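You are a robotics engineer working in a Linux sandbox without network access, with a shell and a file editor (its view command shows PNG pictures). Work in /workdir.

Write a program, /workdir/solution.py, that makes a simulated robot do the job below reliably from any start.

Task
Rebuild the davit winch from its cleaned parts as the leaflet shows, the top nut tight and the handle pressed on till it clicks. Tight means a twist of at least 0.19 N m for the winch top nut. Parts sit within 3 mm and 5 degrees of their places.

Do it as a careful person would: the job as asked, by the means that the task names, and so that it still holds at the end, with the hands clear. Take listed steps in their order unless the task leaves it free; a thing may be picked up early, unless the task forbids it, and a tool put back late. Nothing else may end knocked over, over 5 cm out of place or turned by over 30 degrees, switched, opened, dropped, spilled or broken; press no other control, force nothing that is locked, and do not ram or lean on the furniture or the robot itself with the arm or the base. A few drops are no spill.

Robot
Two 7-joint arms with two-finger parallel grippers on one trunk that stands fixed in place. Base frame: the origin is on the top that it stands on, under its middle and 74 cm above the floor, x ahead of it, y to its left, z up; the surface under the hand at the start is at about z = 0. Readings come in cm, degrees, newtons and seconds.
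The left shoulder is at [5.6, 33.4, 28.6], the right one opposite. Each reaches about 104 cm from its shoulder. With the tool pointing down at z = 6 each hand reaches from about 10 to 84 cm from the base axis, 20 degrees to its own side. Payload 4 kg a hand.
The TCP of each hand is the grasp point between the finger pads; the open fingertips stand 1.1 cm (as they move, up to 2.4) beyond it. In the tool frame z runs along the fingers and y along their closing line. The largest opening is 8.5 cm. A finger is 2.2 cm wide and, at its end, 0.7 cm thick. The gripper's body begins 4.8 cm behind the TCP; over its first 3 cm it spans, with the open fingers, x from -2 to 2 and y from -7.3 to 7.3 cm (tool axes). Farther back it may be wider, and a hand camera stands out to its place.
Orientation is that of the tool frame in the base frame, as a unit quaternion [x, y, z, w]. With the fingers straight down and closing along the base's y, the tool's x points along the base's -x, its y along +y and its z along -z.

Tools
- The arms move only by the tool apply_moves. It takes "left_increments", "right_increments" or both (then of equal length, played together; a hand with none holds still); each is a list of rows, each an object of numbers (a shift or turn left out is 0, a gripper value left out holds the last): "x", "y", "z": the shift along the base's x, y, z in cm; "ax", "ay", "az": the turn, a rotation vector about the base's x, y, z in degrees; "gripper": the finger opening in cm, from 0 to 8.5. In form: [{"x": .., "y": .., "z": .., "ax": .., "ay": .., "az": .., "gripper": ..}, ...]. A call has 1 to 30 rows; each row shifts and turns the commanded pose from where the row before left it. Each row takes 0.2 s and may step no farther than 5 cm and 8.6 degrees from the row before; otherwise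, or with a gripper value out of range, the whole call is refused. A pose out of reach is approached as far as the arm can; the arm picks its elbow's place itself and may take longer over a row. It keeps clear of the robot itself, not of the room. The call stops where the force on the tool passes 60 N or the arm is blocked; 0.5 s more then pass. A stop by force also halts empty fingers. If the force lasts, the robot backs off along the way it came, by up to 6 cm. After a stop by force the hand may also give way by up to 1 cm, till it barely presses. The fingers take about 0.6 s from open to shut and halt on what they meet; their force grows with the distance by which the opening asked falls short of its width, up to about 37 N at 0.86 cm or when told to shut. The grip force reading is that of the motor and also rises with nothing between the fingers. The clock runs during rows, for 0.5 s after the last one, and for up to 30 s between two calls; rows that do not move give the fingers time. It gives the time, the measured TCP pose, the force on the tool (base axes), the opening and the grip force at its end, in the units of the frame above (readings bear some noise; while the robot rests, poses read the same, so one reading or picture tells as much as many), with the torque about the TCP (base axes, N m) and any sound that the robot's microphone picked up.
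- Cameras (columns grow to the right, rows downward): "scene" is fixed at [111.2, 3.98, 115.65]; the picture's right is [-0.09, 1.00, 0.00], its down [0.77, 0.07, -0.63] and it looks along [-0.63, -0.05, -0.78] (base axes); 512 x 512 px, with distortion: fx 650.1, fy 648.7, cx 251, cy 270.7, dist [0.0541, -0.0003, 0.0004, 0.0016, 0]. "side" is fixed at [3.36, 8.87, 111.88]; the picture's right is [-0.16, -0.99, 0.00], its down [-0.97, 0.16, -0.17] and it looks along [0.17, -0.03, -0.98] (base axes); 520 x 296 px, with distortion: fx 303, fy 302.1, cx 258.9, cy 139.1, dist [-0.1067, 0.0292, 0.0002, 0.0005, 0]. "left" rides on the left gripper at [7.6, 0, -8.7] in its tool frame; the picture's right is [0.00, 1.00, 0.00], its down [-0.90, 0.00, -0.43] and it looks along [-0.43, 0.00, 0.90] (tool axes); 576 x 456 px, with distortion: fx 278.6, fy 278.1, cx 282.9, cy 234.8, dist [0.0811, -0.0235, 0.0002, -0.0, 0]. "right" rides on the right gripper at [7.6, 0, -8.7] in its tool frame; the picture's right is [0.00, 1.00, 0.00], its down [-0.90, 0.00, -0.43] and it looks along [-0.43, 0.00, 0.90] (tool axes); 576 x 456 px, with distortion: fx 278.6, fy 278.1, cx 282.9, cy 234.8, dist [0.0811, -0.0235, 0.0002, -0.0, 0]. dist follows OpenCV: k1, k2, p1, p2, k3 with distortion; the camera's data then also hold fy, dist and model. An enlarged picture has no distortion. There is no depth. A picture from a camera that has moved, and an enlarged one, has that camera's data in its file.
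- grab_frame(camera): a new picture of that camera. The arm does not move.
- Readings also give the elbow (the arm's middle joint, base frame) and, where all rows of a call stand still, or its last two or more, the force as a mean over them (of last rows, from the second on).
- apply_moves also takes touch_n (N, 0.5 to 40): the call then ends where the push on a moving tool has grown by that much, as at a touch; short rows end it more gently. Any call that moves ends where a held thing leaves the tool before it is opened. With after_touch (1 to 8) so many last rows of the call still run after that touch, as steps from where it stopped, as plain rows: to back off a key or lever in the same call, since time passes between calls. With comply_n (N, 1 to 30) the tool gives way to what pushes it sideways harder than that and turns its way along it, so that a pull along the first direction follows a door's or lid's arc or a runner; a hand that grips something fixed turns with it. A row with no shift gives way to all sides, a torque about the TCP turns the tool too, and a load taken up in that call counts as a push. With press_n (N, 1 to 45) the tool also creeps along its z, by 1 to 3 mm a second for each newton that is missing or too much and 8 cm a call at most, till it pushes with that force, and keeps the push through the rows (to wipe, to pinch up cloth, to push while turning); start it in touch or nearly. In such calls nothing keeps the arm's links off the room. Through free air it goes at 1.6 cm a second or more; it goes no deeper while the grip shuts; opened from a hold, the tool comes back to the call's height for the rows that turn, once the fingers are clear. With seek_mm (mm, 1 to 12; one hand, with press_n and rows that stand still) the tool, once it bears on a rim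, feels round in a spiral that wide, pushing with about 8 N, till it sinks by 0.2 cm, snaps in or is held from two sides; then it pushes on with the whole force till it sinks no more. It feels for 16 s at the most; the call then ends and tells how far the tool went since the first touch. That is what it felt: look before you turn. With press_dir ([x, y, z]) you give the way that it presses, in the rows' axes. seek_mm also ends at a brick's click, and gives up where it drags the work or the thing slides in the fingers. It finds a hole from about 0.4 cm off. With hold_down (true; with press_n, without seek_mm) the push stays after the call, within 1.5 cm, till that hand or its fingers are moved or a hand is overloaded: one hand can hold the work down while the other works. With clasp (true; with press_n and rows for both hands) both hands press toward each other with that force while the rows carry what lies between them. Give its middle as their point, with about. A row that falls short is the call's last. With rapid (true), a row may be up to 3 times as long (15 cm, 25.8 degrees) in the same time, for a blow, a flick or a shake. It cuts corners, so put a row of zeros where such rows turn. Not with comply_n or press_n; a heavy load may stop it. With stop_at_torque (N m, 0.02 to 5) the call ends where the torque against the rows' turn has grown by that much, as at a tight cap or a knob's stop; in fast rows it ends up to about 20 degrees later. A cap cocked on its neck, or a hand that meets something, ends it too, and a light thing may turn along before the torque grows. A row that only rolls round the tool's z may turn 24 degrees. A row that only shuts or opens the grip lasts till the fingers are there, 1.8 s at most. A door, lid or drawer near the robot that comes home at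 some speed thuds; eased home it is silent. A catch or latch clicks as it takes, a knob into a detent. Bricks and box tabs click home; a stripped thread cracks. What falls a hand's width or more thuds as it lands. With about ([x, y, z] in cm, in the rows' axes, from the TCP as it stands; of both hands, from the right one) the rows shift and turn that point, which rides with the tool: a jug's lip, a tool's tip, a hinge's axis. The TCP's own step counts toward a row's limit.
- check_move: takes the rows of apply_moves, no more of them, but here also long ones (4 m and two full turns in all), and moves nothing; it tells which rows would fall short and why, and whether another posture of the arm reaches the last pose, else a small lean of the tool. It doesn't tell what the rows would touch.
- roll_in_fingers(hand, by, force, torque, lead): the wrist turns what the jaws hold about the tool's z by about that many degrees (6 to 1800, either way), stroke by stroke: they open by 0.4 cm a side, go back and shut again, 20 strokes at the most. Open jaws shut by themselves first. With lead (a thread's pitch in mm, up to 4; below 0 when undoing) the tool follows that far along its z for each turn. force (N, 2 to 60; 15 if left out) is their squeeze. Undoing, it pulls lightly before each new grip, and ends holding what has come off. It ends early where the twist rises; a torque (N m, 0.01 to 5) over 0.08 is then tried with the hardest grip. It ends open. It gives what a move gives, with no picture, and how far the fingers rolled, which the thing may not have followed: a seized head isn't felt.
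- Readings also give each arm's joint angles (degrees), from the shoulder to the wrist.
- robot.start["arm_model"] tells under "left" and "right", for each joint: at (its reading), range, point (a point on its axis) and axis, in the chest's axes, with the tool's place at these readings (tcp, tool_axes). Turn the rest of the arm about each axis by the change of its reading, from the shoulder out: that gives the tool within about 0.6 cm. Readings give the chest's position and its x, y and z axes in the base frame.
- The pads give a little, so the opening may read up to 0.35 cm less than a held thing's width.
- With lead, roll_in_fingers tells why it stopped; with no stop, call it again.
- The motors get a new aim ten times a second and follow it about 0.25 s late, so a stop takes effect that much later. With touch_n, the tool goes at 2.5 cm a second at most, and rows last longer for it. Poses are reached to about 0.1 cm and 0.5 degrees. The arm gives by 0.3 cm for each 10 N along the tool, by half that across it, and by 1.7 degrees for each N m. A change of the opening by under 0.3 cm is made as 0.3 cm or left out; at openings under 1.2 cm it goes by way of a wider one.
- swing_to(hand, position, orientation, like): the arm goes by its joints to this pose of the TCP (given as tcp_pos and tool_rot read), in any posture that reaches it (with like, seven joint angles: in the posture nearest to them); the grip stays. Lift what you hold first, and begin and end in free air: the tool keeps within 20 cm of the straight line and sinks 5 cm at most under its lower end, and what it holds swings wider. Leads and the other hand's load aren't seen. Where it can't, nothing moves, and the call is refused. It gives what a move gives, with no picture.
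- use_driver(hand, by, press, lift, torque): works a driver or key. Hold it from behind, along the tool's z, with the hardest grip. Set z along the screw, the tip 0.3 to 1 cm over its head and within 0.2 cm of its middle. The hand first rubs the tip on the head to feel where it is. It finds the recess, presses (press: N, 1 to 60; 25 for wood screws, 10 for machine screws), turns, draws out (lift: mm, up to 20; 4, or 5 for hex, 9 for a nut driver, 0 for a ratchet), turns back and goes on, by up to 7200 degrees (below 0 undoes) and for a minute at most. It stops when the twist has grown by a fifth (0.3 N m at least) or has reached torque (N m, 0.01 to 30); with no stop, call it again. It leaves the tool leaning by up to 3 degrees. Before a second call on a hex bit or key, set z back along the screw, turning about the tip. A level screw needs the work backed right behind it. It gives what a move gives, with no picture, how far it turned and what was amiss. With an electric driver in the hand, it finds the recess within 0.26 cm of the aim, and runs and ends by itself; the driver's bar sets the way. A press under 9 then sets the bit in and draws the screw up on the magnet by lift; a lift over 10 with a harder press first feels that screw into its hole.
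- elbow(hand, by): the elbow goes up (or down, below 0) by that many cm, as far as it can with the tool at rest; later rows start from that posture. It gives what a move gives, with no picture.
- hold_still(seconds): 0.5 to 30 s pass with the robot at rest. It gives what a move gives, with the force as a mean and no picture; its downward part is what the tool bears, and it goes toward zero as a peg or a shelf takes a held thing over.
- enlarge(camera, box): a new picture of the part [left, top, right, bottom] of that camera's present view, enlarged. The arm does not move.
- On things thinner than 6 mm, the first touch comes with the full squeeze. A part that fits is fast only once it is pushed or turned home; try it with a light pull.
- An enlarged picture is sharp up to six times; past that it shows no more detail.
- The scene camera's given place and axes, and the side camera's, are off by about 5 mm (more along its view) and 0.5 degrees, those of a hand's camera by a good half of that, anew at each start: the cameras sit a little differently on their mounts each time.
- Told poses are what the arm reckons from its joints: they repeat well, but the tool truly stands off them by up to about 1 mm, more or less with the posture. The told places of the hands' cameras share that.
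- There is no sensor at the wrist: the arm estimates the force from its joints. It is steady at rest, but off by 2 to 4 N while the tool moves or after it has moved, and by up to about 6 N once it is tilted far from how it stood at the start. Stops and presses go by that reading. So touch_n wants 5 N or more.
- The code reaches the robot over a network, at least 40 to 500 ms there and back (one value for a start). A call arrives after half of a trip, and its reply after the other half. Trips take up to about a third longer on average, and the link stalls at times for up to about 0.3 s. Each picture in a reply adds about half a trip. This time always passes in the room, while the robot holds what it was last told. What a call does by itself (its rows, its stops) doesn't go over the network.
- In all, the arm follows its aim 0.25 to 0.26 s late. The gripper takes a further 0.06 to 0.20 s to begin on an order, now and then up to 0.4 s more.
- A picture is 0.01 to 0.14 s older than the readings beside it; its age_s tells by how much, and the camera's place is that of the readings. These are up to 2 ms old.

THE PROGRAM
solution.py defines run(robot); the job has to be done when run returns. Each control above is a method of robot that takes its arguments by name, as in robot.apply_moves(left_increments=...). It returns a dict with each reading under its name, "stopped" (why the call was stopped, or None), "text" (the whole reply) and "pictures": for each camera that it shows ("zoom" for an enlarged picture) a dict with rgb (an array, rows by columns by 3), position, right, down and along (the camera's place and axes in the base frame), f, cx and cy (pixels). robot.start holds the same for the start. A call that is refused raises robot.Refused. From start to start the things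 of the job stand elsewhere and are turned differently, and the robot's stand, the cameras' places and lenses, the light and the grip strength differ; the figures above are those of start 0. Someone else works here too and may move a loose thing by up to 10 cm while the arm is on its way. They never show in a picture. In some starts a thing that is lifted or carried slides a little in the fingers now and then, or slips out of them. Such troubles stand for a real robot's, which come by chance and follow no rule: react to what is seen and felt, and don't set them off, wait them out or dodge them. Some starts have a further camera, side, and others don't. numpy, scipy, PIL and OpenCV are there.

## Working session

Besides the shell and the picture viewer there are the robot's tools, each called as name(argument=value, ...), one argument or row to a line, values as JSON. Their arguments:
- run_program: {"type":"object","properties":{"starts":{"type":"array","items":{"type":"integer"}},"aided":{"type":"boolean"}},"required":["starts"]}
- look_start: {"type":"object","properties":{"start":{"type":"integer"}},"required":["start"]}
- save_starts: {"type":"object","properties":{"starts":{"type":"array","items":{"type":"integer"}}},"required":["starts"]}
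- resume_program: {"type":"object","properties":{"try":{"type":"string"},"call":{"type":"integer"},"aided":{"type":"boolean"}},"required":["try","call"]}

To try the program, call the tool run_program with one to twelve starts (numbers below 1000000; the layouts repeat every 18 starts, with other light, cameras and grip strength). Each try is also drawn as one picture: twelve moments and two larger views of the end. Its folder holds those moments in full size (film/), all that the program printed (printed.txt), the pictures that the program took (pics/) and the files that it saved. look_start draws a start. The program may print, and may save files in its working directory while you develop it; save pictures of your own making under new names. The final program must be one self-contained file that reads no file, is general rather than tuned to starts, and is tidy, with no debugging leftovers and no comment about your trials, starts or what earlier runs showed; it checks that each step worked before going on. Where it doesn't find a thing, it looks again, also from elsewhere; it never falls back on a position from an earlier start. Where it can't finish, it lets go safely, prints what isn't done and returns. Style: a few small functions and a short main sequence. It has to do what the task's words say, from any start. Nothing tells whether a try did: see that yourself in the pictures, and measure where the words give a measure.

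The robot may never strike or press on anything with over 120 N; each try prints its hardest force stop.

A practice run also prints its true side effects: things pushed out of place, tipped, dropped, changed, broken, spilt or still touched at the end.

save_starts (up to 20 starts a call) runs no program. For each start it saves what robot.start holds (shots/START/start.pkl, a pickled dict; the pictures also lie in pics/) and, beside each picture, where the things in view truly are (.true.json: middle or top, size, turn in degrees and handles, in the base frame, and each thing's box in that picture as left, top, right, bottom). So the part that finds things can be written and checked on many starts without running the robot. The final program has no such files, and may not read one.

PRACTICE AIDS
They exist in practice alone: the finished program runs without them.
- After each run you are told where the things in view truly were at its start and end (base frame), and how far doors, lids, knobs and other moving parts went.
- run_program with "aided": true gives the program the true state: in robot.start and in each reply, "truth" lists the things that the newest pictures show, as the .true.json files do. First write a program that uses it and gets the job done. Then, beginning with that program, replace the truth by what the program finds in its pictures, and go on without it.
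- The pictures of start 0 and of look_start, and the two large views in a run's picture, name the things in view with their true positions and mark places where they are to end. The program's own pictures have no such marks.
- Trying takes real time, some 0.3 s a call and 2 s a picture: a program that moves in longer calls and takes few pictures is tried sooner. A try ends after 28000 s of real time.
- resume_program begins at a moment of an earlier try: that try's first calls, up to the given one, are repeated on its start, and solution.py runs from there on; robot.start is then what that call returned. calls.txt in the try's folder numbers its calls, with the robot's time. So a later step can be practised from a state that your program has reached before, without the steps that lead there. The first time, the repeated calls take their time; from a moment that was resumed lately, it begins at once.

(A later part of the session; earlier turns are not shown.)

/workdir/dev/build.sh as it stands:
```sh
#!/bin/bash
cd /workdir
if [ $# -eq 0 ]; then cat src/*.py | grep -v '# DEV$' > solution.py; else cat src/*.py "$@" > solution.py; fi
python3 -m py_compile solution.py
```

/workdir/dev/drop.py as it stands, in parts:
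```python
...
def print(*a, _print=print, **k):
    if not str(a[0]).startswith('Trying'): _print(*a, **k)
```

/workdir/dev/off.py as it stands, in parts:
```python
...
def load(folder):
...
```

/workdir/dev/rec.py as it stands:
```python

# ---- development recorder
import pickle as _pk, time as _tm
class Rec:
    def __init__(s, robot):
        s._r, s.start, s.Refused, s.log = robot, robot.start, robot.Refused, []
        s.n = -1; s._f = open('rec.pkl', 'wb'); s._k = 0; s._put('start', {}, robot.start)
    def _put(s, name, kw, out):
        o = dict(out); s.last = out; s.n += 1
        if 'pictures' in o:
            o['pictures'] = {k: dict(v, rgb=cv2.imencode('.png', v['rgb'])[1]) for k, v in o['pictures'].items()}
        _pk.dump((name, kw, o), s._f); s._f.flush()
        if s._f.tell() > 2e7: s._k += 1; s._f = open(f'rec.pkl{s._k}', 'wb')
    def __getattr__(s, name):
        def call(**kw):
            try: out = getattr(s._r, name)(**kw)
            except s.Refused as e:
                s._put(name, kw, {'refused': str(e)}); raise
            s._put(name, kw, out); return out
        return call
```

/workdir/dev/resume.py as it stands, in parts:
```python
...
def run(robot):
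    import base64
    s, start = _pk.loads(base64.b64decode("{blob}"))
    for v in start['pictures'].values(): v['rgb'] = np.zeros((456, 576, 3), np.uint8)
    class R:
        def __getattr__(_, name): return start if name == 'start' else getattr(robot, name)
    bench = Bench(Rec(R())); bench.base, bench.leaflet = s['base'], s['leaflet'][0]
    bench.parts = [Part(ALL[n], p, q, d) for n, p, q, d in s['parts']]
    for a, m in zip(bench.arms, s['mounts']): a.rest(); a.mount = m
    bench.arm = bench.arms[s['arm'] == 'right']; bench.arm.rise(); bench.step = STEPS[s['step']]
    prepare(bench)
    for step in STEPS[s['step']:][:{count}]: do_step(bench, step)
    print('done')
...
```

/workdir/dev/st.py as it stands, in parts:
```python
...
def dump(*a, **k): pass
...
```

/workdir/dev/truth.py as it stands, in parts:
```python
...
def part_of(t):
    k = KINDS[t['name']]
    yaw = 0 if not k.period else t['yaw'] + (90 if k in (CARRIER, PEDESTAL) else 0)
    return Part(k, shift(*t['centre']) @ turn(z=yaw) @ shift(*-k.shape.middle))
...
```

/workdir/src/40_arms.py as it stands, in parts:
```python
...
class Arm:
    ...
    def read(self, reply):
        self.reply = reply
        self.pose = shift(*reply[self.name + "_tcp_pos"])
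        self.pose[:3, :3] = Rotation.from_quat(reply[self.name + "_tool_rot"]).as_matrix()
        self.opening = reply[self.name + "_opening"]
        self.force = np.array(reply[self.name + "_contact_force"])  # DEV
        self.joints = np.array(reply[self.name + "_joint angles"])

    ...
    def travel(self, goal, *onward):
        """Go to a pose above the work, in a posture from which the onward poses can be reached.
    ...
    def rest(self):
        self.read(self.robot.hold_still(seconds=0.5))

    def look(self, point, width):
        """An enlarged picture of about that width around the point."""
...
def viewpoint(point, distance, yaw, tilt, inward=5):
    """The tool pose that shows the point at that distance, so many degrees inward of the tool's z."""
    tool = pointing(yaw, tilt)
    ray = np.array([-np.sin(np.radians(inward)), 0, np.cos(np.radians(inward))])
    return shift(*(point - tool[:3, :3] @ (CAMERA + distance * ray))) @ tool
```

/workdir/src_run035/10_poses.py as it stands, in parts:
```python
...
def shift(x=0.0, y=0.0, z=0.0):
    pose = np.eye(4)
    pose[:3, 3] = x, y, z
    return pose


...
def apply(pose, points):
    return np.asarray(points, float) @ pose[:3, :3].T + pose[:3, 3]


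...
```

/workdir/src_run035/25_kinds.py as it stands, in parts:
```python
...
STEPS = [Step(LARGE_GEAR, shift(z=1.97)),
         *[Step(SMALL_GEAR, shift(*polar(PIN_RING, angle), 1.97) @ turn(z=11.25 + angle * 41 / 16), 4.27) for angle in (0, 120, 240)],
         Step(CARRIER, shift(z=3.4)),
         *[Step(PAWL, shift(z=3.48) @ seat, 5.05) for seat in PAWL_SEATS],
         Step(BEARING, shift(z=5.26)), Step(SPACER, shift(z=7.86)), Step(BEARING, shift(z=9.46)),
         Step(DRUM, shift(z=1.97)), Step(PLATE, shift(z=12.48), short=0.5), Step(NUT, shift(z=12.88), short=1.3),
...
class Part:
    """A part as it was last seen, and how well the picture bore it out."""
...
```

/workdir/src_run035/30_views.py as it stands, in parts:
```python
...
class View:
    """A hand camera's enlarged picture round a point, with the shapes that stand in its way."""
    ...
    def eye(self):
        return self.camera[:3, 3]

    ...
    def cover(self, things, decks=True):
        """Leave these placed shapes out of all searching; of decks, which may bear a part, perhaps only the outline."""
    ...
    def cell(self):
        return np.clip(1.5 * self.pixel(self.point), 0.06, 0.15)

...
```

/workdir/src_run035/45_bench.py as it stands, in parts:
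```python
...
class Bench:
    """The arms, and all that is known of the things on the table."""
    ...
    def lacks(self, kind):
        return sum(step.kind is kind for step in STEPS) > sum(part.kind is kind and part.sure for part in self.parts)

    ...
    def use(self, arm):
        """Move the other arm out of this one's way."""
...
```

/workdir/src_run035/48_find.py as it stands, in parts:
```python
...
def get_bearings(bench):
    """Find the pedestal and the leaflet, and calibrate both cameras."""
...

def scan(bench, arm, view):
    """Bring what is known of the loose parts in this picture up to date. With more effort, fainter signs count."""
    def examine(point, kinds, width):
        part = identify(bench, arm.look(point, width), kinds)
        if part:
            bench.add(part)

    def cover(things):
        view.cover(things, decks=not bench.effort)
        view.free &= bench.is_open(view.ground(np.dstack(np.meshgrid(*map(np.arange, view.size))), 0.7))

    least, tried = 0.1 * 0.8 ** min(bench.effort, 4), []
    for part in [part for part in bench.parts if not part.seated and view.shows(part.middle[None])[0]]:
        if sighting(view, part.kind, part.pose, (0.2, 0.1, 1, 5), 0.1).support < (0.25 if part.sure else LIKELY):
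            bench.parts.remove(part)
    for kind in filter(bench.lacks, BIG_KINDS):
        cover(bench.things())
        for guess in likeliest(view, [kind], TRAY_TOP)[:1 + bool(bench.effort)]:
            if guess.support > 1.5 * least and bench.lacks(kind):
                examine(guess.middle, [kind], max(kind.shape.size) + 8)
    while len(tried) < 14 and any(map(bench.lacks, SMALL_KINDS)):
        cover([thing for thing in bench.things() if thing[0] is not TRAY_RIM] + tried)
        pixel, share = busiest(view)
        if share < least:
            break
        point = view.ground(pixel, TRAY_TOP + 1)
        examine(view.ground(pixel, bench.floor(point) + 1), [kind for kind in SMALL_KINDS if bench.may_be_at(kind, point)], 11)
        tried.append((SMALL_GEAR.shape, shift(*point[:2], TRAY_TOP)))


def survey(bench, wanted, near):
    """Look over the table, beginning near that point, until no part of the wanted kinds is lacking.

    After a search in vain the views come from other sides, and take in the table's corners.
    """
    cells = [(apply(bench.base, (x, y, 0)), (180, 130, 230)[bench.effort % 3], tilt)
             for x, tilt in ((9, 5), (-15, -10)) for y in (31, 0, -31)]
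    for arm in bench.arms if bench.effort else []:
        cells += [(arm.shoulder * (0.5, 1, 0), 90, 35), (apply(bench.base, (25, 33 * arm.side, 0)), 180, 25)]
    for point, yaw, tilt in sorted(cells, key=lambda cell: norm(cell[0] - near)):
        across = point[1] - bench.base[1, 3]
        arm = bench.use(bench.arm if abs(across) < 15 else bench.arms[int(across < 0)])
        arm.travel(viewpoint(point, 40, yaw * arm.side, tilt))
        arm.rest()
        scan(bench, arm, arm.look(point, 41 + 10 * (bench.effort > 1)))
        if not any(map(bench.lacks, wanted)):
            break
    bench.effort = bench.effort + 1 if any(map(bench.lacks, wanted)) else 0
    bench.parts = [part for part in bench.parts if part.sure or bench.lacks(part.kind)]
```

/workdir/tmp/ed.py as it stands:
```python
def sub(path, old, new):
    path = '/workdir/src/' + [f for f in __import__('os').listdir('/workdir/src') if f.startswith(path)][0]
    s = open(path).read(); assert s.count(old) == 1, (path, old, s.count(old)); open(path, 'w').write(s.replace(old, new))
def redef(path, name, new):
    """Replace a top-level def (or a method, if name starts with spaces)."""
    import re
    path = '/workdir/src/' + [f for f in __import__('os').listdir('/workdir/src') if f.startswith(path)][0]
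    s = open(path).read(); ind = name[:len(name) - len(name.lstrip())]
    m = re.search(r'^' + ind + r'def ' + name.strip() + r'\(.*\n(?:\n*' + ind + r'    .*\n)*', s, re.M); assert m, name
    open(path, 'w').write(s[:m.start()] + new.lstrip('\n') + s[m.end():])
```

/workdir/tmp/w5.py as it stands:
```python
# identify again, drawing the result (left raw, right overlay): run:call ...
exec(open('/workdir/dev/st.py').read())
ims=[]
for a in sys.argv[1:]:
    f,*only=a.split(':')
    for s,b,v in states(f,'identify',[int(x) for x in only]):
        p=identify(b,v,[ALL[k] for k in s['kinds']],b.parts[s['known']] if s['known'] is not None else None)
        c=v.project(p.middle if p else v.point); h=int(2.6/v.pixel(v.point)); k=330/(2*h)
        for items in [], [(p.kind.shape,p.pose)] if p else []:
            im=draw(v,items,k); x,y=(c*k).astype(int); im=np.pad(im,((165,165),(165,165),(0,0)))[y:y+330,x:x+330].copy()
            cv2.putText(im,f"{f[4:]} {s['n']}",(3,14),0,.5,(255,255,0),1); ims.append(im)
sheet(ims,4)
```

View /workdir/runs/038_start142/film.png

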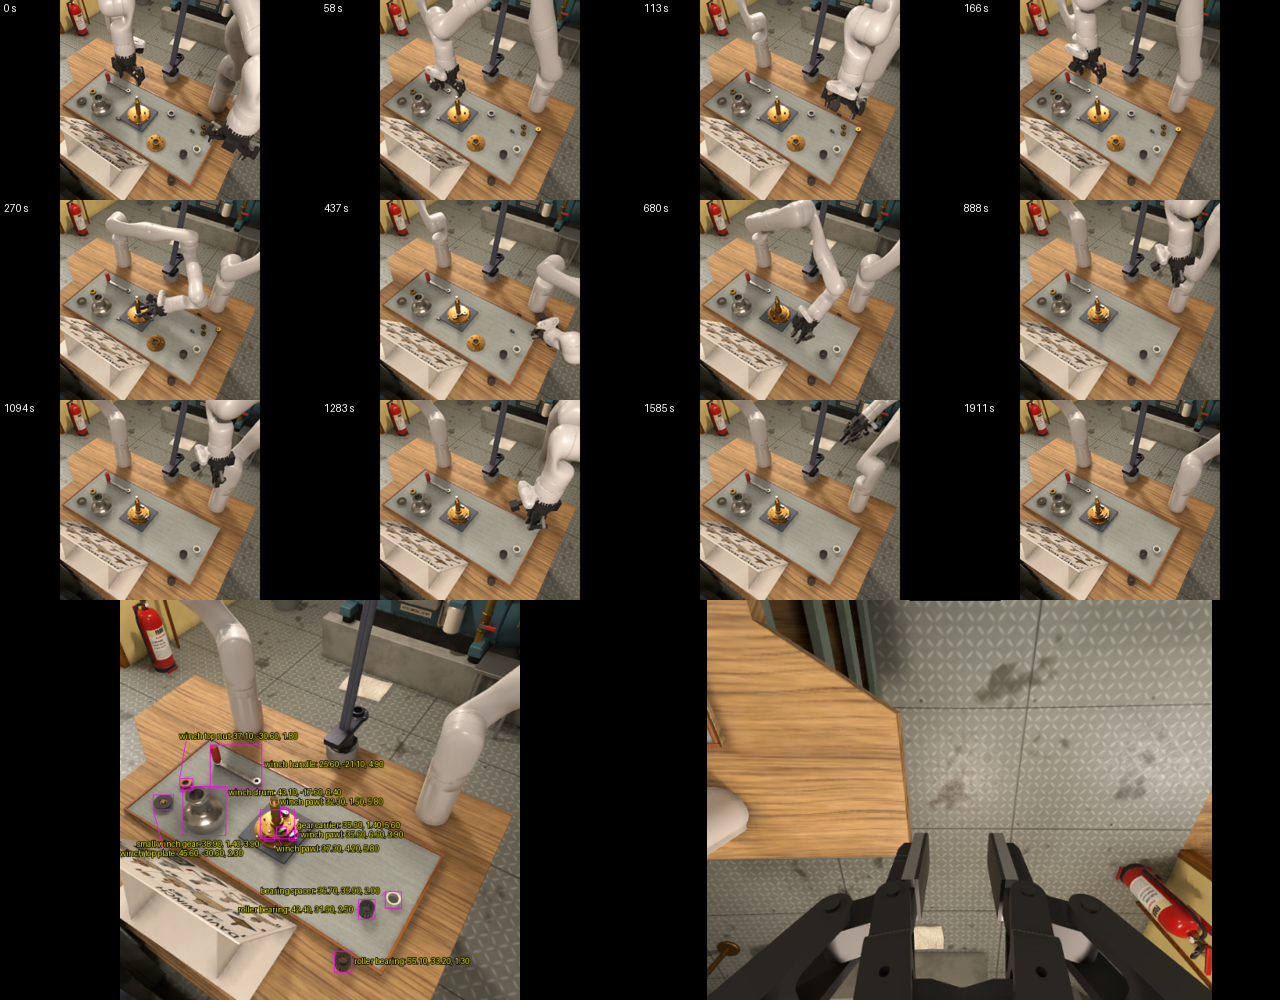

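```bash
cd /workdir && cat runs/038_start142/pics/999_zoom.json; echo; cat dev/st.py; cat dev/truth.py | head -80; cat > tmp/b1.py <<'EOF'
import json,glob,numpy as np,sys,cv2
folder=sys.argv[1]; p=np.array(eval(sys.argv[2])); n0=int(sys.argv[3])
out=[]
for f in sorted(glob.glob(f'/workdir/runs/{folder}/pics/*_zoom.json'),key=lambda f:int(f.split('/')[-1].split('_')[0])):
    n=int(f.split('/')[-1].split('_')[0]); d=json.load(open(f))
    if n<n0: continue
    k=lambda *names:[d[x] for x in names if x in d][0]
    v=p-np.array(d['position']); z=v@np.array(d['along']); u=(v@np.array(d['right'])/z*d['f']+d['cx'],v@np.array(d['down'])/z*d['f']+d['cy'])
    im=cv2.imread(f[:-4]+'png')
    if 0<u[0]<im.shape[1] and 0<u[1]<im.shape[0]: print(n,np.round(u),round(z/d['f']*im.shape[1],1),np.round(d['position']))
EOF
python3 tmp/b1.py 038_start142 "(35.6,6.6,3.9)" 300
```

```text
{"position": [3.03, -52.84, 34.48], "right": [1.0, 0.0046, 0.0014], "down": [0.0047, -0.9873, -0.1584], "along": [0.0006, 0.1584, -0.9873], "f": 535.7, "cx": 286.9, "cy": 423.0, "age_s": 0.119}
# offline: rebuild bench and view for each dumped state
exec(open('/workdir/dev/off.py').read()); exec(open('/workdir/dev/truth.py').read())
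def log(*a): print(*map(fmt, a))
def dump(*a, **k): pass
def pickles(path):
    import os
    for k in range(99):
        name = path + (str(k) if k else '')
        if k and not os.path.exists(name): return
        with open(name, 'rb') as f:
            while True:
                try: yield pickle.load(f)
                except EOFError: break
def states(folder, what=None, only=None):
    """Yields (state, bench, view): view is the last enlarged picture (identify) or the next one (held, seated)."""
    calls = list(pickles(f'/workdir/runs/{folder}/rec.pkl'))
    start = calls[0][2]
    for p in start['pictures'].values(): p['rgb'] = cv2.imdecode(p['rgb'], 1)
    for s in pickles(f'/workdir/runs/{folder}/state.pkl'):
        if what and s['what'] != what or only and s['n'] not in only: continue
        robot = types.SimpleNamespace(start=start, n=s['n']); bench = Bench(robot); bench.base = s['base']
        bench.parts = [Part(ALL[n], p, q, d) for n, p, q, d in s['parts']]
        bench.leaflet = s['leaflet'][0]
        n = s['n']; bench.step = STEPS[s.get('step', min(14, sum(p.seated for p in bench.parts)))]
        if s['what'] == 'held' and 'step' not in s: n = next(i for i in range(n + 1, len(calls)) if calls[i][0] == 'enlarge')
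        else: n = next(i for i in range(n, 0, -1) if calls[i][0] == 'enlarge')
        last = next(c[2] for c in calls[n::-1] if 'left_tcp_pos' in c[2])
        for a, m in zip(bench.arms, s['mounts']): a.read(last); a.mount = m
        bench.arm = bench.arms[s['arm'] == 'right']; robot.last = o = calls[n][2]; robot.n = n
        pic = dict(o['pictures']['zoom']); pic['rgb'] = cv2.imdecode(pic['rgb'], 1)
        view = View(bench.arms[calls[n][1]['camera'] == 'right'], pic, s['point'] if 'point' in s else bench.parts[s['index']].middle if 'index' in s else (30, 0, 1)); view.rgb = pic['rgb']
        yield s, bench, view

# ---- development: logging against the true state
np.set_printoptions(precision=2, suppress=True, linewidth=200)
KINDS = {'large winch gear': LARGE_GEAR, 'small winch gear': SMALL_GEAR, 'gear carrier': CARRIER, 'winch pawl': PAWL, 'roller bearing': BEARING,
         'bearing spacer': SPACER, 'winch drum': DRUM, 'winch top plate': PLATE, 'winch top nut': NUT, 'winch handle': HANDLE, 'winch pedestal': PEDESTAL}
def part_of(t):
    k = KINDS[t['name']]
    yaw = 0 if not k.period else t['yaw'] + (90 if k in (CARRIER, PEDESTAL) else 0)
    return Part(k, shift(*t['centre']) @ turn(z=yaw) @ shift(*-k.shape.middle))
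def fmt(x):
    if isinstance(x, (float, np.floating)): return f'{x:.2f}'
    if isinstance(x, tuple): return '(' + ' '.join(map(fmt, x)) + ')'
    return str(x)
def log(*a):
    with open('log.txt', 'a') as f: print(*map(fmt, a), file=f)
def truth_near(bench, point, kind=None):
    ts = [t for t in bench.robot.last.get('truth', []) if t['name'] in KINDS and (kind is None or KINDS[t['name']] is kind)]
    return min(ts, key=lambda t: norm(np.subtract(t['centre'], point))) if ts else None
def versus(bench, part, kind=None):
    t = truth_near(bench, part.middle, kind)
    return t and f"true {KINDS[t['name']].name} off {part.middle - t['centre']} tilt {t['tilt']} yaw {t['yaw']}"
def log_found(bench, view, point, flat, leaning, part):
    if part is None: return log('  found nothing', point)
    log('  found' if part.support > LIKELY else '  reject', bench.robot.n, part.kind.name, part.support, part.middle, 'lean', round(lean_of(part.pose)), 'yaw', round(yaw_of(part.pose)), versus(bench, part),
        '|', *[f'{p.kind.name[:7]}{"L" if lean_of(p.pose) > 45 else ""}:{p.support:.2f}' for p in flat], 'ev', max(e for e, p in leaning))
def log_held(bench, view, part, seen, what='  held'):
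    log(what, bench.robot.n, part.kind.name, seen.support, difference(part.pose, seen.pose), versus(bench, seen, part.kind))
def log_plan(bench, way):
    place = way.goal @ way.grasp
    log('PLAN', 'direct' if way.direct else 'aside', way.part.kind.name, way.arm.name, way.cost, way.part.middle, 'tilt', round(180 - lean_of(way.hold.tool)), 'w', way.hold.width, 'yaw', round(yaw_of(way.hold.tool)), round(yaw_of(place)), place[:3, 3], 'call', bench.robot.n, 't', way.arm.reply['t'])
def log_survey(bench):
    log('SURVEY', len(bench.parts), 'lacks', [k.name for k in SMALL_KINDS + BIG_KINDS if bench.lacks(k)], 'call', bench.robot.n)
ALL = {k.name: k for k in KINDS.values()}
def dump(bench, what, **more):
    """Saves the bench's state, for working on it offline."""
    state = dict(what=what, n=bench.robot.n, base=bench.base, parts=[(p.kind.name, p.pose, p.support, p.seated) for p in bench.parts],
                 leaflet=[bench.leaflet], mounts=[a.mount for a in bench.arms],
                 arm=bench.arm and bench.arm.name, step=STEPS.index(bench.step), poses=[a.pose for a in bench.arms], **more)
    with open('state.pkl', 'ab') as f: _pk.dump(state, f)
307 [453. 315.] 9.0 [37.  4. 26.]
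351 [91. 79.] 12.9 [32.  1. 22.]
393 [213. 357.] 40.7 [45.  1. 41.]
447 [132. 248.] 37.9 [45.  1. 41.]
529 [213. 359.] 40.8 [45.  1. 41.]
583 [132. 249.] 37.9 [45.  1. 41.]
663 [212. 357.] 40.8 [45.  1. 41.]
715 [131. 248.] 37.9 [45.  1. 41.]
801 [214. 356.] 40.6 [44.  1. 41.]
851 [132. 250.] 38.0 [45.  1. 41.]
940 [213. 357.] 40.7 [44.  1. 41.]
989 [132. 249.] 37.9 [45.  1. 41.]
```

```bash
cd /workdir && python3 - <<'EOF'
import cv2,numpy as np
a=cv2.imread('runs/038_start142/pics/351_zoom.png'); b=cv2.imread('runs/038_start142/pics/447_zoom.png')
b=cv2.resize(b[170:322,90:282],None,fx=3,fy=3,interpolation=cv2.INTER_CUBIC)
cv2.imwrite('tmp/a.png',np.hstack([cv2.resize(a,(576,456)),b]))
EOF
sed -n 335,356p runs/038_start142/calls.txt; cat dev/off.py; cat tmp/u4.py tmp/a2.py
```

```text
335 753.1 s check_move
336 758.1 s apply_moves
337 758.5 s check_move
338 762.0 s apply_moves
339 763.3 s hold_still
340 763.6 s enlarge
341 764.1 s enlarge
342 765.4 s check_move
343 768.2 s apply_moves
344 769.5 s hold_still
345 769.8 s enlarge
346 770.4 s check_move
347 773.1 s apply_moves
348 774.5 s hold_still
349 774.8 s enlarge
350 775.4 s enlarge
351 776.9 s enlarge
352 778.4 s enlarge
353 780.4 s check_move
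354 784.6 s apply_moves
355 784.9 s check_move
356 788.5 s apply_moves
# offline harness: load the sources and a recording
import glob, pickle, sys, time, types
exec(''.join(open(f).read() for f in sorted(glob.glob('/workdir/src/*.py'))))
def stream(path):
    out = []
    with open(path, 'rb') as f:
        while True:
            try: name, kw, o = pickle.load(f)
            except EOFError: return out
            for p in o.get('pictures', {}).values(): p['rgb'] = cv2.imdecode(p['rgb'], 1)
            out.append((name, kw, o))
def load(folder):
    log = stream(glob.glob(f'/workdir/runs/{folder}*/rec.pkl')[0])
    robot = types.SimpleNamespace(start=log[0][2])
    arms = {n: Arm(robot, n) for n in ('left', 'right')}
    views = []
    for i, (name, kw, o) in enumerate(log):
        if 'left_tcp_pos' in o:
            for a in arms.values(): a.read(o)
        if name == 'enlarge' and 'pictures' in o and kw['camera'] in arms:
            v = View(arms[kw['camera']], o['pictures']['zoom']); v.rgb = o['pictures']['zoom']['rgb']; v.truth = o.get('truth', []); v.n = i
            views.append(v)
    return log, arms, views
def draw(view, items, scale=1, crop=None):
    im = cv2.resize(view.rgb, None, fx=scale, fy=scale, interpolation=cv2.INTER_CUBIC)
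    for shape, pose, *label in items:
        p = visible_edges(view, shape, pose)[0]
        if not len(p): continue
        px = (view.project(apply(pose, p)) + .5) * scale - .5
        for u, v in px: cv2.circle(im, (int(round(u)), int(round(v))), 0, (0, 255, 0), -1)
        if label: cv2.putText(im, label[0], (int(px[:, 0].min()), int(px[:, 1].min()) - 2), 0, .4, (255, 255, 0), 1)
    return im
def sheet(ims, cols, out='/workdir/tmp/a.png', rot=False):
    h, w = max(i.shape[0] for i in ims), max(i.shape[1] for i in ims)
    S = np.zeros((h * -(-len(ims) // cols), w * cols, 3), np.uint8)
    for k, i in enumerate(ims): S[k // cols * h:k // cols * h + i.shape[0], k % cols * w:k % cols * w + i.shape[1]] = i
    cv2.imwrite(out, S[..., ::-1])
np.set_printoptions(precision=3, suppress=True, linewidth=170)
exec(open('/workdir/dev/st.py').read())
for a in sys.argv[1:]:
    f,*only=a.split(':')
    for s,b,v in states(f,'identify',[int(x) for x in only]):
        t=time.time(); identify(b,v,[ALL[k] for k in s['kinds']],b.parts[s['known']] if s['known'] is not None else None)
exec(open('/workdir/dev/st.py').read())
_lf = log_found
def log_found(bench, view, point, resting, found, part):
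    _lf(bench, view, point, resting, found, part)
    for e, p in sorted(found, key=lambda x: -x[0])[:4]:
        print('      ', p.kind.name, fmt(e), fmt(p.support), 'raw', fmt(support(view, p.kind.shape, p.pose)), p.middle, p.pose[:3, 2], 'gap', fmt(foot_gap(bench, p.kind, p.pose)))
exec(open('/workdir/tmp/w5.py').read().split('\n', 2)[2])
```

View /workdir/tmp/a.png

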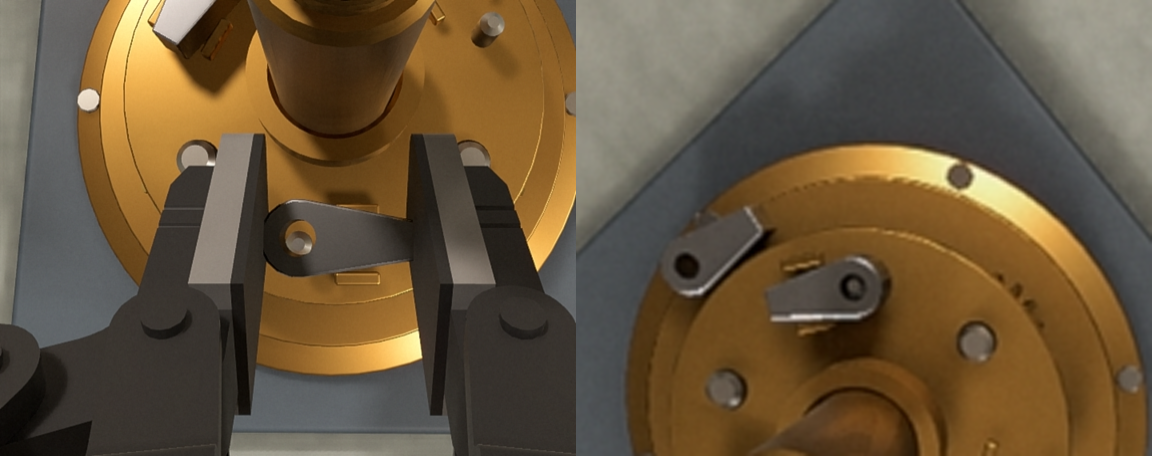

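save_starts(
  starts=[142],
)

```text
shots/142: start.pkl, pics/000_scene.true.json, pics/000_right.true.json, pics/000_left.true.json, pics/000_side.true.json
```

```bash
cd /workdir && ls runs/038_start142/pics | sort -n | grep zoom.png | head -12 | tr '\n' ' '; echo; sed -n 357,396p runs/038_start142/calls.txt | tr '\n' ';'; cat tmp/ed.py; cat tmp/w5.py; cat dev/sum.py
```

```text
008_zoom.png 013_zoom.png 018_zoom.png 023_zoom.png 031_zoom.png 036_zoom.png 041_zoom.png 046_zoom.png 051_zoom.png 052_zoom.png 053_zoom.png 055_zoom.png 
357 789.8 s hold_still;358 790.2 s enlarge;359 790.7 s enlarge;360 791.8 s check_move;361 793.9 s apply_moves;362 795.3 s hold_still;363 795.6 s enlarge;364 796.2 s enlarge;365 797.4 s enlarge;366 799.5 s enlarge;367 801.7 s enlarge;368 803.6 s check_move;369 806.5 s apply_moves;370 807.8 s hold_still;371 808.1 s enlarge;372 808.7 s enlarge;373 809.8 s enlarge;374 811.7 s enlarge;375 813.6 s enlarge;376 815.5 s enlarge;377 817.3 s check_move;378 819.5 s apply_moves;379 820.9 s hold_still;380 821.2 s enlarge;381 821.8 s enlarge;382 822.8 s enlarge;383 824.6 s enlarge;384 826.4 s enlarge;385 828.3 s enlarge;386 830.1 s check_move;387 833.5 s apply_moves;388 834.8 s hold_still;389 835.1 s enlarge;390 835.7 s enlarge;391 836.8 s enlarge;392 837.9 s enlarge;393 839.0 s enlarge;394 840.2 s check_move;395 843.8 s apply_moves;396 845.1 s hold_still;def sub(path, old, new):
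    path = '/workdir/src/' + [f for f in __import__('os').listdir('/workdir/src') if f.startswith(path)][0]
    s = open(path).read(); assert s.count(old) == 1, (path, old, s.count(old)); open(path, 'w').write(s.replace(old, new))
def redef(path, name, new):
    """Replace a top-level def (or a method, if name starts with spaces)."""
    import re
    path = '/workdir/src/' + [f for f in __import__('os').listdir('/workdir/src') if f.startswith(path)][0]
    s = open(path).read(); ind = name[:len(name) - len(name.lstrip())]
    m = re.search(r'^' + ind + r'def ' + name.strip() + r'\(.*\n(?:\n*' + ind + r'    .*\n)*', s, re.M); assert m, name
    open(path, 'w').write(s[:m.start()] + new.lstrip('\n') + s[m.end():])
# identify again, drawing the result (left raw, right overlay): run:call ...
exec(open('/workdir/dev/st.py').read())
ims=[]
for a in sys.argv[1:]:
    f,*only=a.split(':')
    for s,b,v in states(f,'identify',[int(x) for x in only]):
        p=identify(b,v,[ALL[k] for k in s['kinds']],b.parts[s['known']] if s['known'] is not None else None)
        c=v.project(p.middle if p else v.point); h=int(2.6/v.pixel(v.point)); k=330/(2*h)
        for items in [], [(p.kind.shape,p.pose)] if p else []:
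            im=draw(v,items,k); x,y=(c*k).astype(int); im=np.pad(im,((165,165),(165,165),(0,0)))[y:y+330,x:x+330].copy()
            cv2.putText(im,f"{f[4:]} {s['n']}",(3,14),0,.5,(255,255,0),1); ims.append(im)
sheet(ims,4)
# short summary of runs: python3 dev/sum.py 014
import sys, glob, re
for d in sorted(glob.glob(f'/workdir/runs/{sys.argv[1]}*')):
    if not glob.glob(d + '/log.txt'): continue
    L = open(d + '/log.txt').read().splitlines()
    print('==', d.split('/')[-1], open(d + '/printed.txt').read().strip()[-230:])
    out, last = [], ''
    for l in L:
        l = re.sub(r' +', ' ', l).strip()
        if l.startswith(('DROP', 'TROUBLE', 'LOST', 'SURVEY', 'SWING', 'SHORT')): out.append(l[:110] if not l.startswith(('SWING', 'SHORT')) else l[:5])
        elif l.startswith('PLAN aside'):
            k = 'aside ' + re.match(r'PLAN aside (.*?) (left|right)', l)[1]
            if k != last: out.append(k)
            last = k
        elif l.startswith('gripped'): last = ''
        elif l.startswith('RESULT'):
            m = re.match(r'RESULT (\d+) (.*?) \[(.*?)\]', l); v = [float(x) for x in m[3].split()]
            out.append(f'+{m[2].split()[0][:4]}' + (f'{v}' if max(map(abs, v[:3])) > .22 or max(map(abs, v[3:5])) > 2.5 else ''))
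        elif l.startswith('rolled') and 'None' not in l: out.append('tight' if 'torque' in l else l)
        elif l.startswith('pressed'): out.append('press' + l[-5:])
    print('  ', ' | '.join(out))
```

```bash
cd /workdir && cat > dev/mkstate.py <<'EOF'
# rebuild a dumped state for a run of the final build, from its pictures: make(run, start, step, parts, n)
exec(open('/workdir/dev/st.py').read())
import json
def pic(run_, n):
    d = json.load(open(f'/workdir/runs/{run_}/pics/{n:03d}_zoom.json')); d['rgb'] = cv2.imread(f'/workdir/runs/{run_}/pics/{n:03d}_zoom.png')[..., ::-1].copy(); return d
def make(run_, step, parts, n):
    start = pickle.load(open(f'/workdir/shots/{run_.split("start")[1]}/start.pkl', 'rb'))
    nums = iter(sorted(int(f.split('/')[-1].split('_')[0]) for f in glob.glob(f'/workdir/runs/{run_}/pics/*_zoom.json')))
    bench = Bench(types.SimpleNamespace(start=start, n=0, last={}))
    for a in bench.arms:
        a.travel = a.rest = a.park = lambda *x: None; a.pose = shift(z=200)
        a.look = lambda point, width, a=a: View(a, pic(run_, next(nums)), point)
    get_bearings(bench)
    bench.step = STEPS[step]
    bench.parts = [Part(s.kind, bench.base @ s.seat, 1, True) for s in STEPS[:step]]
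    for name, centre, yaw in parts:
        p = part_of(dict(name=name, centre=centre, yaw=yaw)); p.support = .7; bench.parts.append(p)
    state = dict(what='made', n=n, base=bench.base, parts=[(p.kind.name, p.pose, p.support, p.seated) for p in bench.parts], leaflet=[bench.leaflet],
                 mounts=[a.mount for a in bench.arms], arm='left', step=step)
    pickle.dump(state, open(f'/workdir/runs/{run_}/state.pkl', 'wb'))
    o = dict(start, pictures={k: dict(v, rgb=cv2.imencode('.png', v['rgb'])[1]) for k, v in start['pictures'].items()})
    pickle.dump(('start', {}, o), open(f'/workdir/runs/{run_}/rec.pkl', 'wb'))
    return bench
EOF
cat > tmp/b2.py <<'EOF'
exec(open('/workdir/dev/mkstate.py').read())
bench=make('038_start142',7,[('roller bearing',(42.4,31.9,2.5),0),('bearing spacer',(36.7,35.9,2),0),('roller bearing',(55.1,33.2,1.3),0),('winch drum',(43.1,-17.6,6.4),0),('winch top plate',(45.6,-30.6,2.3),0),('winch top nut',(37.1,-30.6,1.8),-90),('winch handle',(25.6,-21.1,4.9),-90)],365)
EOF
OMP_NUM_THREADS=1 python3 tmp/b2.py; grep -n "" runs/038_start142/calls.txt | sed -n 300,336p | cut -d: -f2 | tr '\n' ';'
```

```text
pedestal [35.35  1.13  1.1  -0.03  0.06  0.11] 0.68
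pedestal [35.71  1.16  0.94 -0.23 -0.1   0.14] 0.77
pedestal [35.28  1.12  1.1  -0.1   0.15  0.12] 0.67
pedestal [35.32  1.64  1.02  0.18  0.01  0.09] 0.69
calib right [-0.14 -0.08 -0.23  0.19 -0.11  0.11] [35.52  1.33  1.2   0.    0.   -0.02]
pedestal [35.27  1.4   1.66 -0.08 -0.08 -0.22] 0.74
pedestal [35.68  0.99  1.64 -0.15  0.02 -0.25] 0.68
pedestal [35.89  1.49  1.65 -0.1  -0.11 -0.18] 0.71
calib left [-0.31 -0.06  0.44 -0.    0.01 -0.28] [35.56  1.33  1.2   0.    0.    0.04]
leaflet 0 [53.88 -0.86  0.22  0.86 30.76  1.24] [(0.67, -1), (0.65, 0), (0.62, -1), (0.56, 0), (0.52, 25), (0.51, -17), (0.5, 25), (0.47, -17)]
300 690.2 s apply_moves;301 690.5 s check_move;302 692.8 s apply_moves;303 698.3 s apply_moves;304 699.6 s hold_still;305 699.9 s enlarge;306 701.1 s apply_moves;307 702.1 s apply_moves;308 703.1 s apply_moves;309 704.2 s apply_moves;310 705.8 s apply_moves;311 707.5 s apply_moves;312 708.9 s apply_moves;313 709.9 s apply_moves;314 711.3 s hold_still;315 711.6 s enlarge;316 716.7 s check_move;317 719.6 s apply_moves;318 725.6 s apply_moves;319 726.6 s apply_moves;320 727.0 s enlarge;321 733.1 s apply_moves;322 734.2 s apply_moves;323 735.9 s apply_moves;324 737.1 s apply_moves;325 738.8 s apply_moves;326 740.4 s apply_moves;327 740.8 s check_move;328 744.6 s apply_moves;329 745.8 s apply_moves;330 747.2 s apply_moves;331 747.5 s check_move;332 750.9 s apply_moves;333 752.2 s hold_still;334 752.6 s enlarge;335 753.1 s check_move;336 758.1 s apply_moves;
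```

```bash
cd /workdir && head -3 runs/038_start142/calls.txt; paste <(grep enlarge runs/038_start142/calls.txt | cut -d' ' -f1,2) <(ls runs/038_start142/pics | sort -n | grep zoom.png) | awk '$1>255 && $1<400 {printf "%s(%s)=%s  ", $1,$2,substr($3,1,3)}'; echo; grep -c enlarge runs/038_start142/calls.txt; ls runs/038_start142/pics | grep -c zoom.png
```

```text
1 0.2 s check_move
2 7.0 s apply_moves
3 9.0 s apply_moves
264(584.3)=307  269(608.5)=313  291(676.6)=336  305(699.9)=351  315(711.6)=361  320(727.0)=367  334(752.6)=381  340(763.6)=388  341(764.1)=389  345(769.8)=393  349(774.8)=397  350(775.4)=398  351(776.9)=399  352(778.4)=400  358(790.2)=406  359(790.7)=407  363(795.6)=411  364(796.2)=412  365(797.4)=413  366(799.5)=414  367(801.7)=416  371(808.1)=420  372(808.7)=421  373(809.8)=422  374(811.7)=423  375(813.6)=424  376(815.5)=425  380(821.2)=429  381(821.8)=430  382(822.8)=431  383(824.6)=432  384(826.4)=433  385(828.3)=434  389(835.1)=438  390(835.7)=439  391(836.8)=440  392(837.9)=441  393(839.0)=442  397(845.4)=447  
380
380
```

```bash
cd /workdir && python3 - <<'EOF'
exec(open('tmp/ed.py').read())
sub('48','''def scan(bench, arm, view):
    """Bring what is known of the loose parts in this picture up to date. With more effort, fainter signs count."""''','''def scan(bench, arm, view, decks):
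    """Bring what is known of the loose parts in this picture up to date. With more effort, fainter signs count."""''')
sub('48','view.cover(things, decks=not bench.effort)','view.cover(things, decks)')
redef('48','survey','''
def survey(bench, wanted, near):
    """Look over the table, beginning near that point, until no part of the wanted kinds is lacking.

    After a mishap the pedestal gets a close look. After a search in vain the views come from other sides, and take in the corners.
    """
    yaw, wide = (180, 130, 230)[bench.effort % 3], 41 + 10 * (bench.effort > 1)
    cells = [(apply(bench.base, (x, y, 0)), yaw, tilt, wide) for x, tilt in ((9, 5), (-15, -10)) for y in (31, 0, -31)]
    cells += [(apply(bench.base, (0, 0, 2)), yaw, 5 + 15 * (bench.effort > 0), 22)] * bool(bench.failures)
    for arm in bench.arms if bench.effort else []:
        cells += [(arm.shoulder * (0.5, 1, 0), 90, 35, wide), (apply(bench.base, (25, 33 * arm.side, 0)), 180, 25, wide)]
    for point, yaw, tilt, width in sorted(cells, key=lambda cell: norm(cell[0] - near)):
        across = point[1] - bench.base[1, 3]
        arm = bench.use(bench.arm if abs(across) < 15 else bench.arms[int(across < 0)])
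        arm.travel(viewpoint(point, 40, yaw * arm.side, tilt))
        arm.rest()
        view = arm.look(point, width)
        dump(bench, 'scan', point=point, decks=width == wide and not bench.effort, effort=bench.effort)  # DEV
        scan(bench, arm, view, decks=width == wide and not bench.effort)
        if not any(map(bench.lacks, wanted)):
            break
    bench.effort = bench.effort + 1 if any(map(bench.lacks, wanted)) else 0
    bench.parts = [part for part in bench.parts if part.sure or bench.lacks(part.kind)]
''')
EOF
sed -i 's/,365)/,334)/' tmp/b2.py && OMP_NUM_THREADS=1 python3 tmp/b2.py >/dev/null && cat > tmp/extra.py <<'EOF'
_survey = survey
def survey(bench, wanted, near):
    bench.failures.append((bench.arm, np.eye(4))); _survey(bench, wanted, near)
EOF
python3 dev/resume.py 038_start142 334 1 tmp/extra.py
```

```text
call 334
```

resume_program(
  try="038_start142",
  call=334,
  aided=true,
)

```text
start 142: the program crashed; ended at 989 s after 478 calls; force stops 0; side effects: none; picture: runs/040_start142/film.png
truly, at the start (base frame, cm): large winch gear middle [25.6, 15.4, 1.9], turned -90.0 degrees; small winch gear middle [26.9, 34.8, 1.9], turned 86.0 degrees; small winch gear middle [23.4, 33.4, 1.9], turned -130.0 degrees; gear carrier middle [44.1, 17.9, 2.2], turned -78.0 degrees; winch pawl middle [43.6, -6.3, 1.9], turned 96.0 degrees; winch pawl middle [16.8, 27.9, 0.7], turned 93.0 degrees; winch pawl middle [28.8, 29.6, 1.9], turned 84.0 degrees; roller bearing middle [42.4, 31.9, 2.5], turned 17.0 degrees; bearing spacer middle [36.7, 35.9, 2.0], turned -164.0 degrees; roller bearing middle [55.1, 33.2, 1.3], turned 46.0 degrees; winch drum middle [43.1, -17.6, 6.4], turned -90.0 degrees; winch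 top plate middle [45.6, -30.6, 2.3], turned -90.0 degrees; winch top nut middle [37.1, -30.6, 1.8], turned -90.0 degrees; winch handle middle [25.6, -21.1, 4.9], turned -90.0 degrees; winch pedestal middle [35.6, 1.4, 9.1], turned -90.0 degrees; winch work board middle [35.6, 1.4, 1.4], turned -90.0 degrees
truly, at the end (base frame, cm): large winch gear middle [35.6, 1.4, 3.9], turned 38.0 degrees; small winch gear middle [38.9, 1.4, 3.9], turned 94.0 degrees; small winch gear middle [34.0, 4.3, 3.9], turned 63.0 degrees; gear carrier middle [35.6, 1.4, 5.6], turned -90.0 degrees; winch pawl middle [32.3, 1.5, 5.8], turned -91.0 degrees; winch pawl middle [35.6, 6.6, 3.9], turned -8.0 degrees; winch pawl middle [37.3, 4.2, 5.8], turned 151.0 degrees; roller bearing middle [42.4, 31.9, 2.5], turned 17.0 degrees; bearing spacer middle [36.7, 35.9, 2.0], turned -164.0 degrees; roller bearing middle [55.1, 33.2, 1.3], turned 46.0 degrees; winch drum middle [43.1, -17.6, 6.4], turned -90.0 degrees; winch top plate middle [45.6, -30.6, 2.3], turned -90.0 degrees; winch top nut middle [37.1, -30.6, 1.8], turned -90.0 degrees; winch handle middle [25.6, -21.1, 4.9], turned -90.0 degrees; winch pedestal middle [35.6, 1.4, 9.1], turned -90.0 degrees; winch work board middle [35.6, 1.4, 1.4], turned -90.0 degrees
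Trying again: the arm does not get there.
Trying again: the arm does not get there.
Trying again: the arm does not get there.
Trying again: the arm does not get there.
Trying again: the arm does not get there.
Trying again: the arm does not get there.
Trying again: the arm does not get there.
Trying again: the arm does not get there.
Trying again: the arm does not get there.
Trying again: the arm does not get there.
Trying again: the arm does not get there.
Trying again: the arm does not get there.
Trying again: the arm does not get there.
Trying again: the arm does not get there.
Trying again: the arm does not get there.
Trying again: the arm does not get there.
Traceback (most recent call last):
  File "solution.py", line 1670, in run
    for step in STEPS[s['step']:][:1]: do_step(bench, step)
                                       ~~~~~~~^^^^^^^^^^^^^
  File "solution.py", line 1578, in do_step
    raise Trouble(f"the {step.kind.name} could not be fitted")
<run_path>.Trouble: the pawl could not be fitted
```

```bash
cd /workdir && head -30 runs/040_start142/log.txt | cut -c1-330; cat tmp/a1.py; ls runs | tail -3
```

```text
    play left 13 {} 759.20 [21.79 32.38 32.58] [-1.5  1.   2.5] 1.87 None 
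  reject 7 pawl 0.31 [18.33 39.51  1.82] lean 72 yaw -130 true spacer off [-18.37   3.61  -0.18] tilt 0 yaw -164.0 | pawlL:0.21 pawlL:0.13 pawl:0.13 ev 0.35
    play left 6 {} 764.50 [37.82 32.31 31.88] [-0.4  0.5  0.4] 1.87 None 
  reject 12 pawl 0.12 [49.49 42.64  0.77] lean 91 yaw 178 true bearing off [-5.61  9.44 -0.53] tilt 0 yaw 46.0 | pawlL:0.11 pawlL:0.07 pawl:0.07 bearing:0.05 ev -1.21
  reject 13 pawl 0.20 [54.29 30.25  0.48] lean 90 yaw 107 true bearing off [-0.81 -2.95 -0.82] tilt 0 yaw 46.0 | pawlL:0.20 pawl:0.22 pawlL:0.15 bearing:0.09 ev -0.40
  reject 14 pawl 0.19 [37.6  44.66  0.71] lean 93 yaw -163 true spacer off [ 0.9   8.76 -1.29] tilt 0 yaw -164.0 | pawlL:0.18 pawlL:0.14 spacerL:0.12 bearing:0.04 spacer:0.04 pawl:0.08 ev -0.51
SWING left 0 [21.92  1.32 32.59] [ 27.4  -2.8  25.2 107.1   1.4  70.4  -2.5] [ 56.1   10.25  -0.    92.47  -8.35  82.97 -54.66] left hand would fall short: row 3, 4, 5 (row 3: the arm would meet the other arm; short by 10.2 cm and 0.0 degrees; no clear posture reaches the last pose from here; it does with the tool turned by [0
    play left 6 {} 774.80 [35.03 15.92 49.98] [-2.5  0.   1. ] 1.87 None 
UNWIND left [ 30.3   5.3   0.2  65.2   0.  109.4  -0.3]
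SWING left 1 [21.92  1.32 32.59] [ 30.3   5.3   0.2  65.2   0.  109.4  -0.3] [ 56.1   10.25  -0.    92.47  -8.35  82.97 -54.66] left hand would fall short: row 3, 4, 5 (row 3: the arm would meet the other arm; short by 10.2 cm and 8.0 degrees; no clear posture reaches the last pose from here; it does with the tool turned by [0
    play left 1 {} 780.10 [35.01 15.96 50.01] [-2.  -1.   1.8] 1.87 None 
UNWIND left [ 30.4   5.3   0.3  65.2   0.  109.4  -0.3]
SWING left 2 [21.92  1.32 32.59] [ 30.4   5.3   0.3  65.2   0.  109.4  -0.3] [ 56.1   10.25  -0.    92.47  -8.35  82.97 -54.66] left hand would fall short: row 3, 4, 5 (row 3: the arm would meet the other arm; short by 10.2 cm and 8.0 degrees; no clear posture reaches the last pose from here; it does with the tool turned by [0
    play left 1 {} 784.00 [35.03 15.94 49.9 ] [0.4 0.3 3. ] 1.87 None 
UNWIND left [ 30.4   5.3   0.3  65.2   0.  109.4  -0.3]
SWING left 3 [21.92  1.32 32.59] [ 30.4   5.3   0.3  65.2   0.  109.4  -0.3] [ 56.1   10.25  -0.    92.47  -8.35  82.97 -54.66] left hand would fall short: row 3, 4, 5 (row 3: the arm would meet the other arm; short by 10.2 cm and 8.0 degrees; no clear posture reaches the last pose from here; it does with the tool turned by [0
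TROUBLE the arm does not get there call 43
SWING left 0 [28.75  1.33 33.87] [ 30.4   5.3   0.3  65.2   0.  109.4  -0.3] [ 57.67   8.9   -0.    91.1    4.33  77.36 -58.52] left hand would fall short: row 3, 4, 5 (row 3: the arm would meet the other arm; short by 9.9 cm and 8.0 degrees; no clear posture reaches the last pose from here; it does with the tool turned by [0.
    play left 1 {} 789.60 [34.99 16.03 50.01] [-0.5  0.5  1.2] 1.87 None 
UNWIND left [ 30.4   5.3   0.3  65.2   0.  109.4  -0.3]
SWING left 1 [28.75  1.33 33.87] [ 30.4   5.3   0.3  65.2   0.  109.4  -0.3] [ 57.67   8.9   -0.    91.1    4.33  77.36 -58.52] left hand would fall short: row 3, 4, 5 (row 3: the arm would meet the other arm; short by 9.8 cm and 8.0 degrees; no clear posture reaches the last pose from here; it does with the tool turned by [0.
    play left 1 {} 793.50 [34.99 16.03 50.01] [-0.6  0.3  1.2] 1.87 None 
UNWIND left [ 30.4   5.3   0.3  65.2   0.  109.4  -0.4]
SWING left 2 [28.75  1.33 33.87] [ 30.4   5.3   0.3  65.2   0.  109.4  -0.4] [ 57.67   8.9   -0.    91.1    4.33  77.36 -58.52] left hand would fall short: row 3, 4, 5 (row 3: the arm would meet the other arm; short by 9.8 cm and 8.0 degrees; no clear posture reaches the last pose from here; it does with the tool turned by [0.
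    play left 1 {} 797.50 [34.99 16.03 50.01] [-0.8  0.   1.3] 1.87 None 
UNWIND left [ 30.4   5.3   0.3  65.2   0.  109.4  -0.3]
SWING left 3 [28.75  1.33 33.87] [ 30.4   5.3   0.3  65.2   0.  109.4  -0.3] [ 57.67   8.9   -0.    91.1    4.33  77.36 -58.52] left hand would fall short: row 3, 4, 5 (row 3: the arm would meet the other arm; short by 9.8 cm and 8.0 degrees; no clear posture reaches the last pose from here; it does with the tool turned by [0.
TROUBLE the arm does not get there call 72
SWING left 0 [28.75  1.33 33.87] [ 30.4   5.3   0.3  65.2   0.  109.4  -0.3] [ 57.67   8.9   -0.    91.1    4.33  77.36 -58.52] left hand would fall short: row 3, 4, 5 (row 3: the arm would meet the other arm; short by 9.8 cm and 8.0 degrees; no clear posture reaches the last pose from here; it does with the tool turned by [0.
    play left 1 {} 803.00 [34.99 16.03 50.02] [-0.6  0.3  1.2] 1.87 None 
exec(open('/workdir/dev/st.py').read())
f, a, b = sys.argv[1], int(sys.argv[2]), int(sys.argv[3])
calls = list(pickles(f'/workdir/runs/{f}/rec.pkl'))
for i in range(a, b):
    n, kw, o = calls[i]
    if n == 'enlarge': continue
    side = 'left' if 'left_increments' in kw or kw.get('hand') == 'left' else 'right'
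    if n == 'check_move': print(i, n, o.get('text', o)[:250]); continue
    if 'refused' in o: print(i, n, np.round(kw['position'],1), np.round(kw['like']), o); continue
    print(i, n, side, o[side + '_tcp_pos'], o[side + '_joint angles'], o['stopped'])
038_start150
038_start152
040_start142
```

```bash
cd /workdir && sed -i "s/bench.arm = bench.arms\[s\['arm'\] == 'right'\]; bench.arm.rise()/bench.arm = min(bench.arms, key=lambda a: abs(a.pose[1, 3])); bench.arm.rise()/" dev/resume.py && python3 dev/resume.py 038_start142 334 1 tmp/extra.py
```

```text
call 334
```

resume_program(
  try="038_start142",
  call=334,
  aided=true,
)

```text
start 142: the program crashed; ended at 2083 s after 760 calls; force stops 0; side effects: none; picture: runs/041_start142/film.png
truly, at the start (base frame, cm): large winch gear middle [25.6, 15.4, 1.9], turned -90.0 degrees; small winch gear middle [26.9, 34.8, 1.9], turned 86.0 degrees; small winch gear middle [23.4, 33.4, 1.9], turned -130.0 degrees; gear carrier middle [44.1, 17.9, 2.2], turned -78.0 degrees; winch pawl middle [43.6, -6.3, 1.9], turned 96.0 degrees; winch pawl middle [16.8, 27.9, 0.7], turned 93.0 degrees; winch pawl middle [28.8, 29.6, 1.9], turned 84.0 degrees; roller bearing middle [42.4, 31.9, 2.5], turned 17.0 degrees; bearing spacer middle [36.7, 35.9, 2.0], turned -164.0 degrees; roller bearing middle [55.1, 33.2, 1.3], turned 46.0 degrees; winch drum middle [43.1, -17.6, 6.4], turned -90.0 degrees; winch top plate middle [45.6, -30.6, 2.3], turned -90.0 degrees; winch top nut middle [37.1, -30.6, 1.8], turned -90.0 degrees; winch handle middle [25.6, -21.1, 4.9], turned -90.0 degrees; winch pedestal middle [35.6, 1.4, 9.1], turned -90.0 degrees; winch work board middle [35.6, 1.4, 1.4], turned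 -90.0 degrees
truly, at the end (base frame, cm): small winch gear middle [38.9, 1.4, 3.9], turned 94.0 degrees; gear carrier middle [35.6, 1.4, 5.6], turned -90.0 degrees; winch pawl middle [32.3, 1.5, 5.8], turned -91.0 degrees; winch pawl middle [35.6, 6.6, 3.9], turned -8.0 degrees; winch pawl middle [37.3, 4.2, 5.8], turned 151.0 degrees; roller bearing middle [42.4, 31.9, 2.5], turned 17.0 degrees; bearing spacer middle [36.7, 35.9, 2.0], turned -164.0 degrees; roller bearing middle [55.1, 33.2, 1.3], turned 46.0 degrees; winch drum middle [43.1, -17.6, 6.4], turned -90.0 degrees; winch top plate middle [45.6, -30.6, 2.3], turned -90.0 degrees; winch top nut middle [37.1, -30.6, 1.8], turned -90.0 degrees; winch handle middle [25.6, -21.1, 4.9], turned -90.0 degrees
Trying again: no pawl is within reach.
Trying again: no pawl is within reach.
Trying again: no pawl is within reach.
Trying again: no pawl is within reach.
Trying again: no pawl is within reach.
Trying again: the pawl is not where it should be.
Trying again: no pawl is within reach.
Trying again: no pawl is within reach.
Trying again: the pawl is not where it should be.
Trying again: no pawl is within reach.
Trying again: no pawl is within reach.
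Trying again: the pawl is not where it should be.
Trying again: no pawl is within reach.
Trying again: no pawl is within reach.
Trying again: the pawl is not where it should be.
Trying again: the pawl is not where it should be.
Traceback (most recent call last):
  File "solution.py", line 1670, in run
    for step in STEPS[s['step']:][:1]: do_step(bench, step)
                                       ~~~~~~~^^^^^^^^^^^^^
  File "solution.py", line 1578, in do_step
    raise Trouble(f"the {step.kind.name} could not be fitted")
<run_path>.Trouble: the pawl could not be fitted
```

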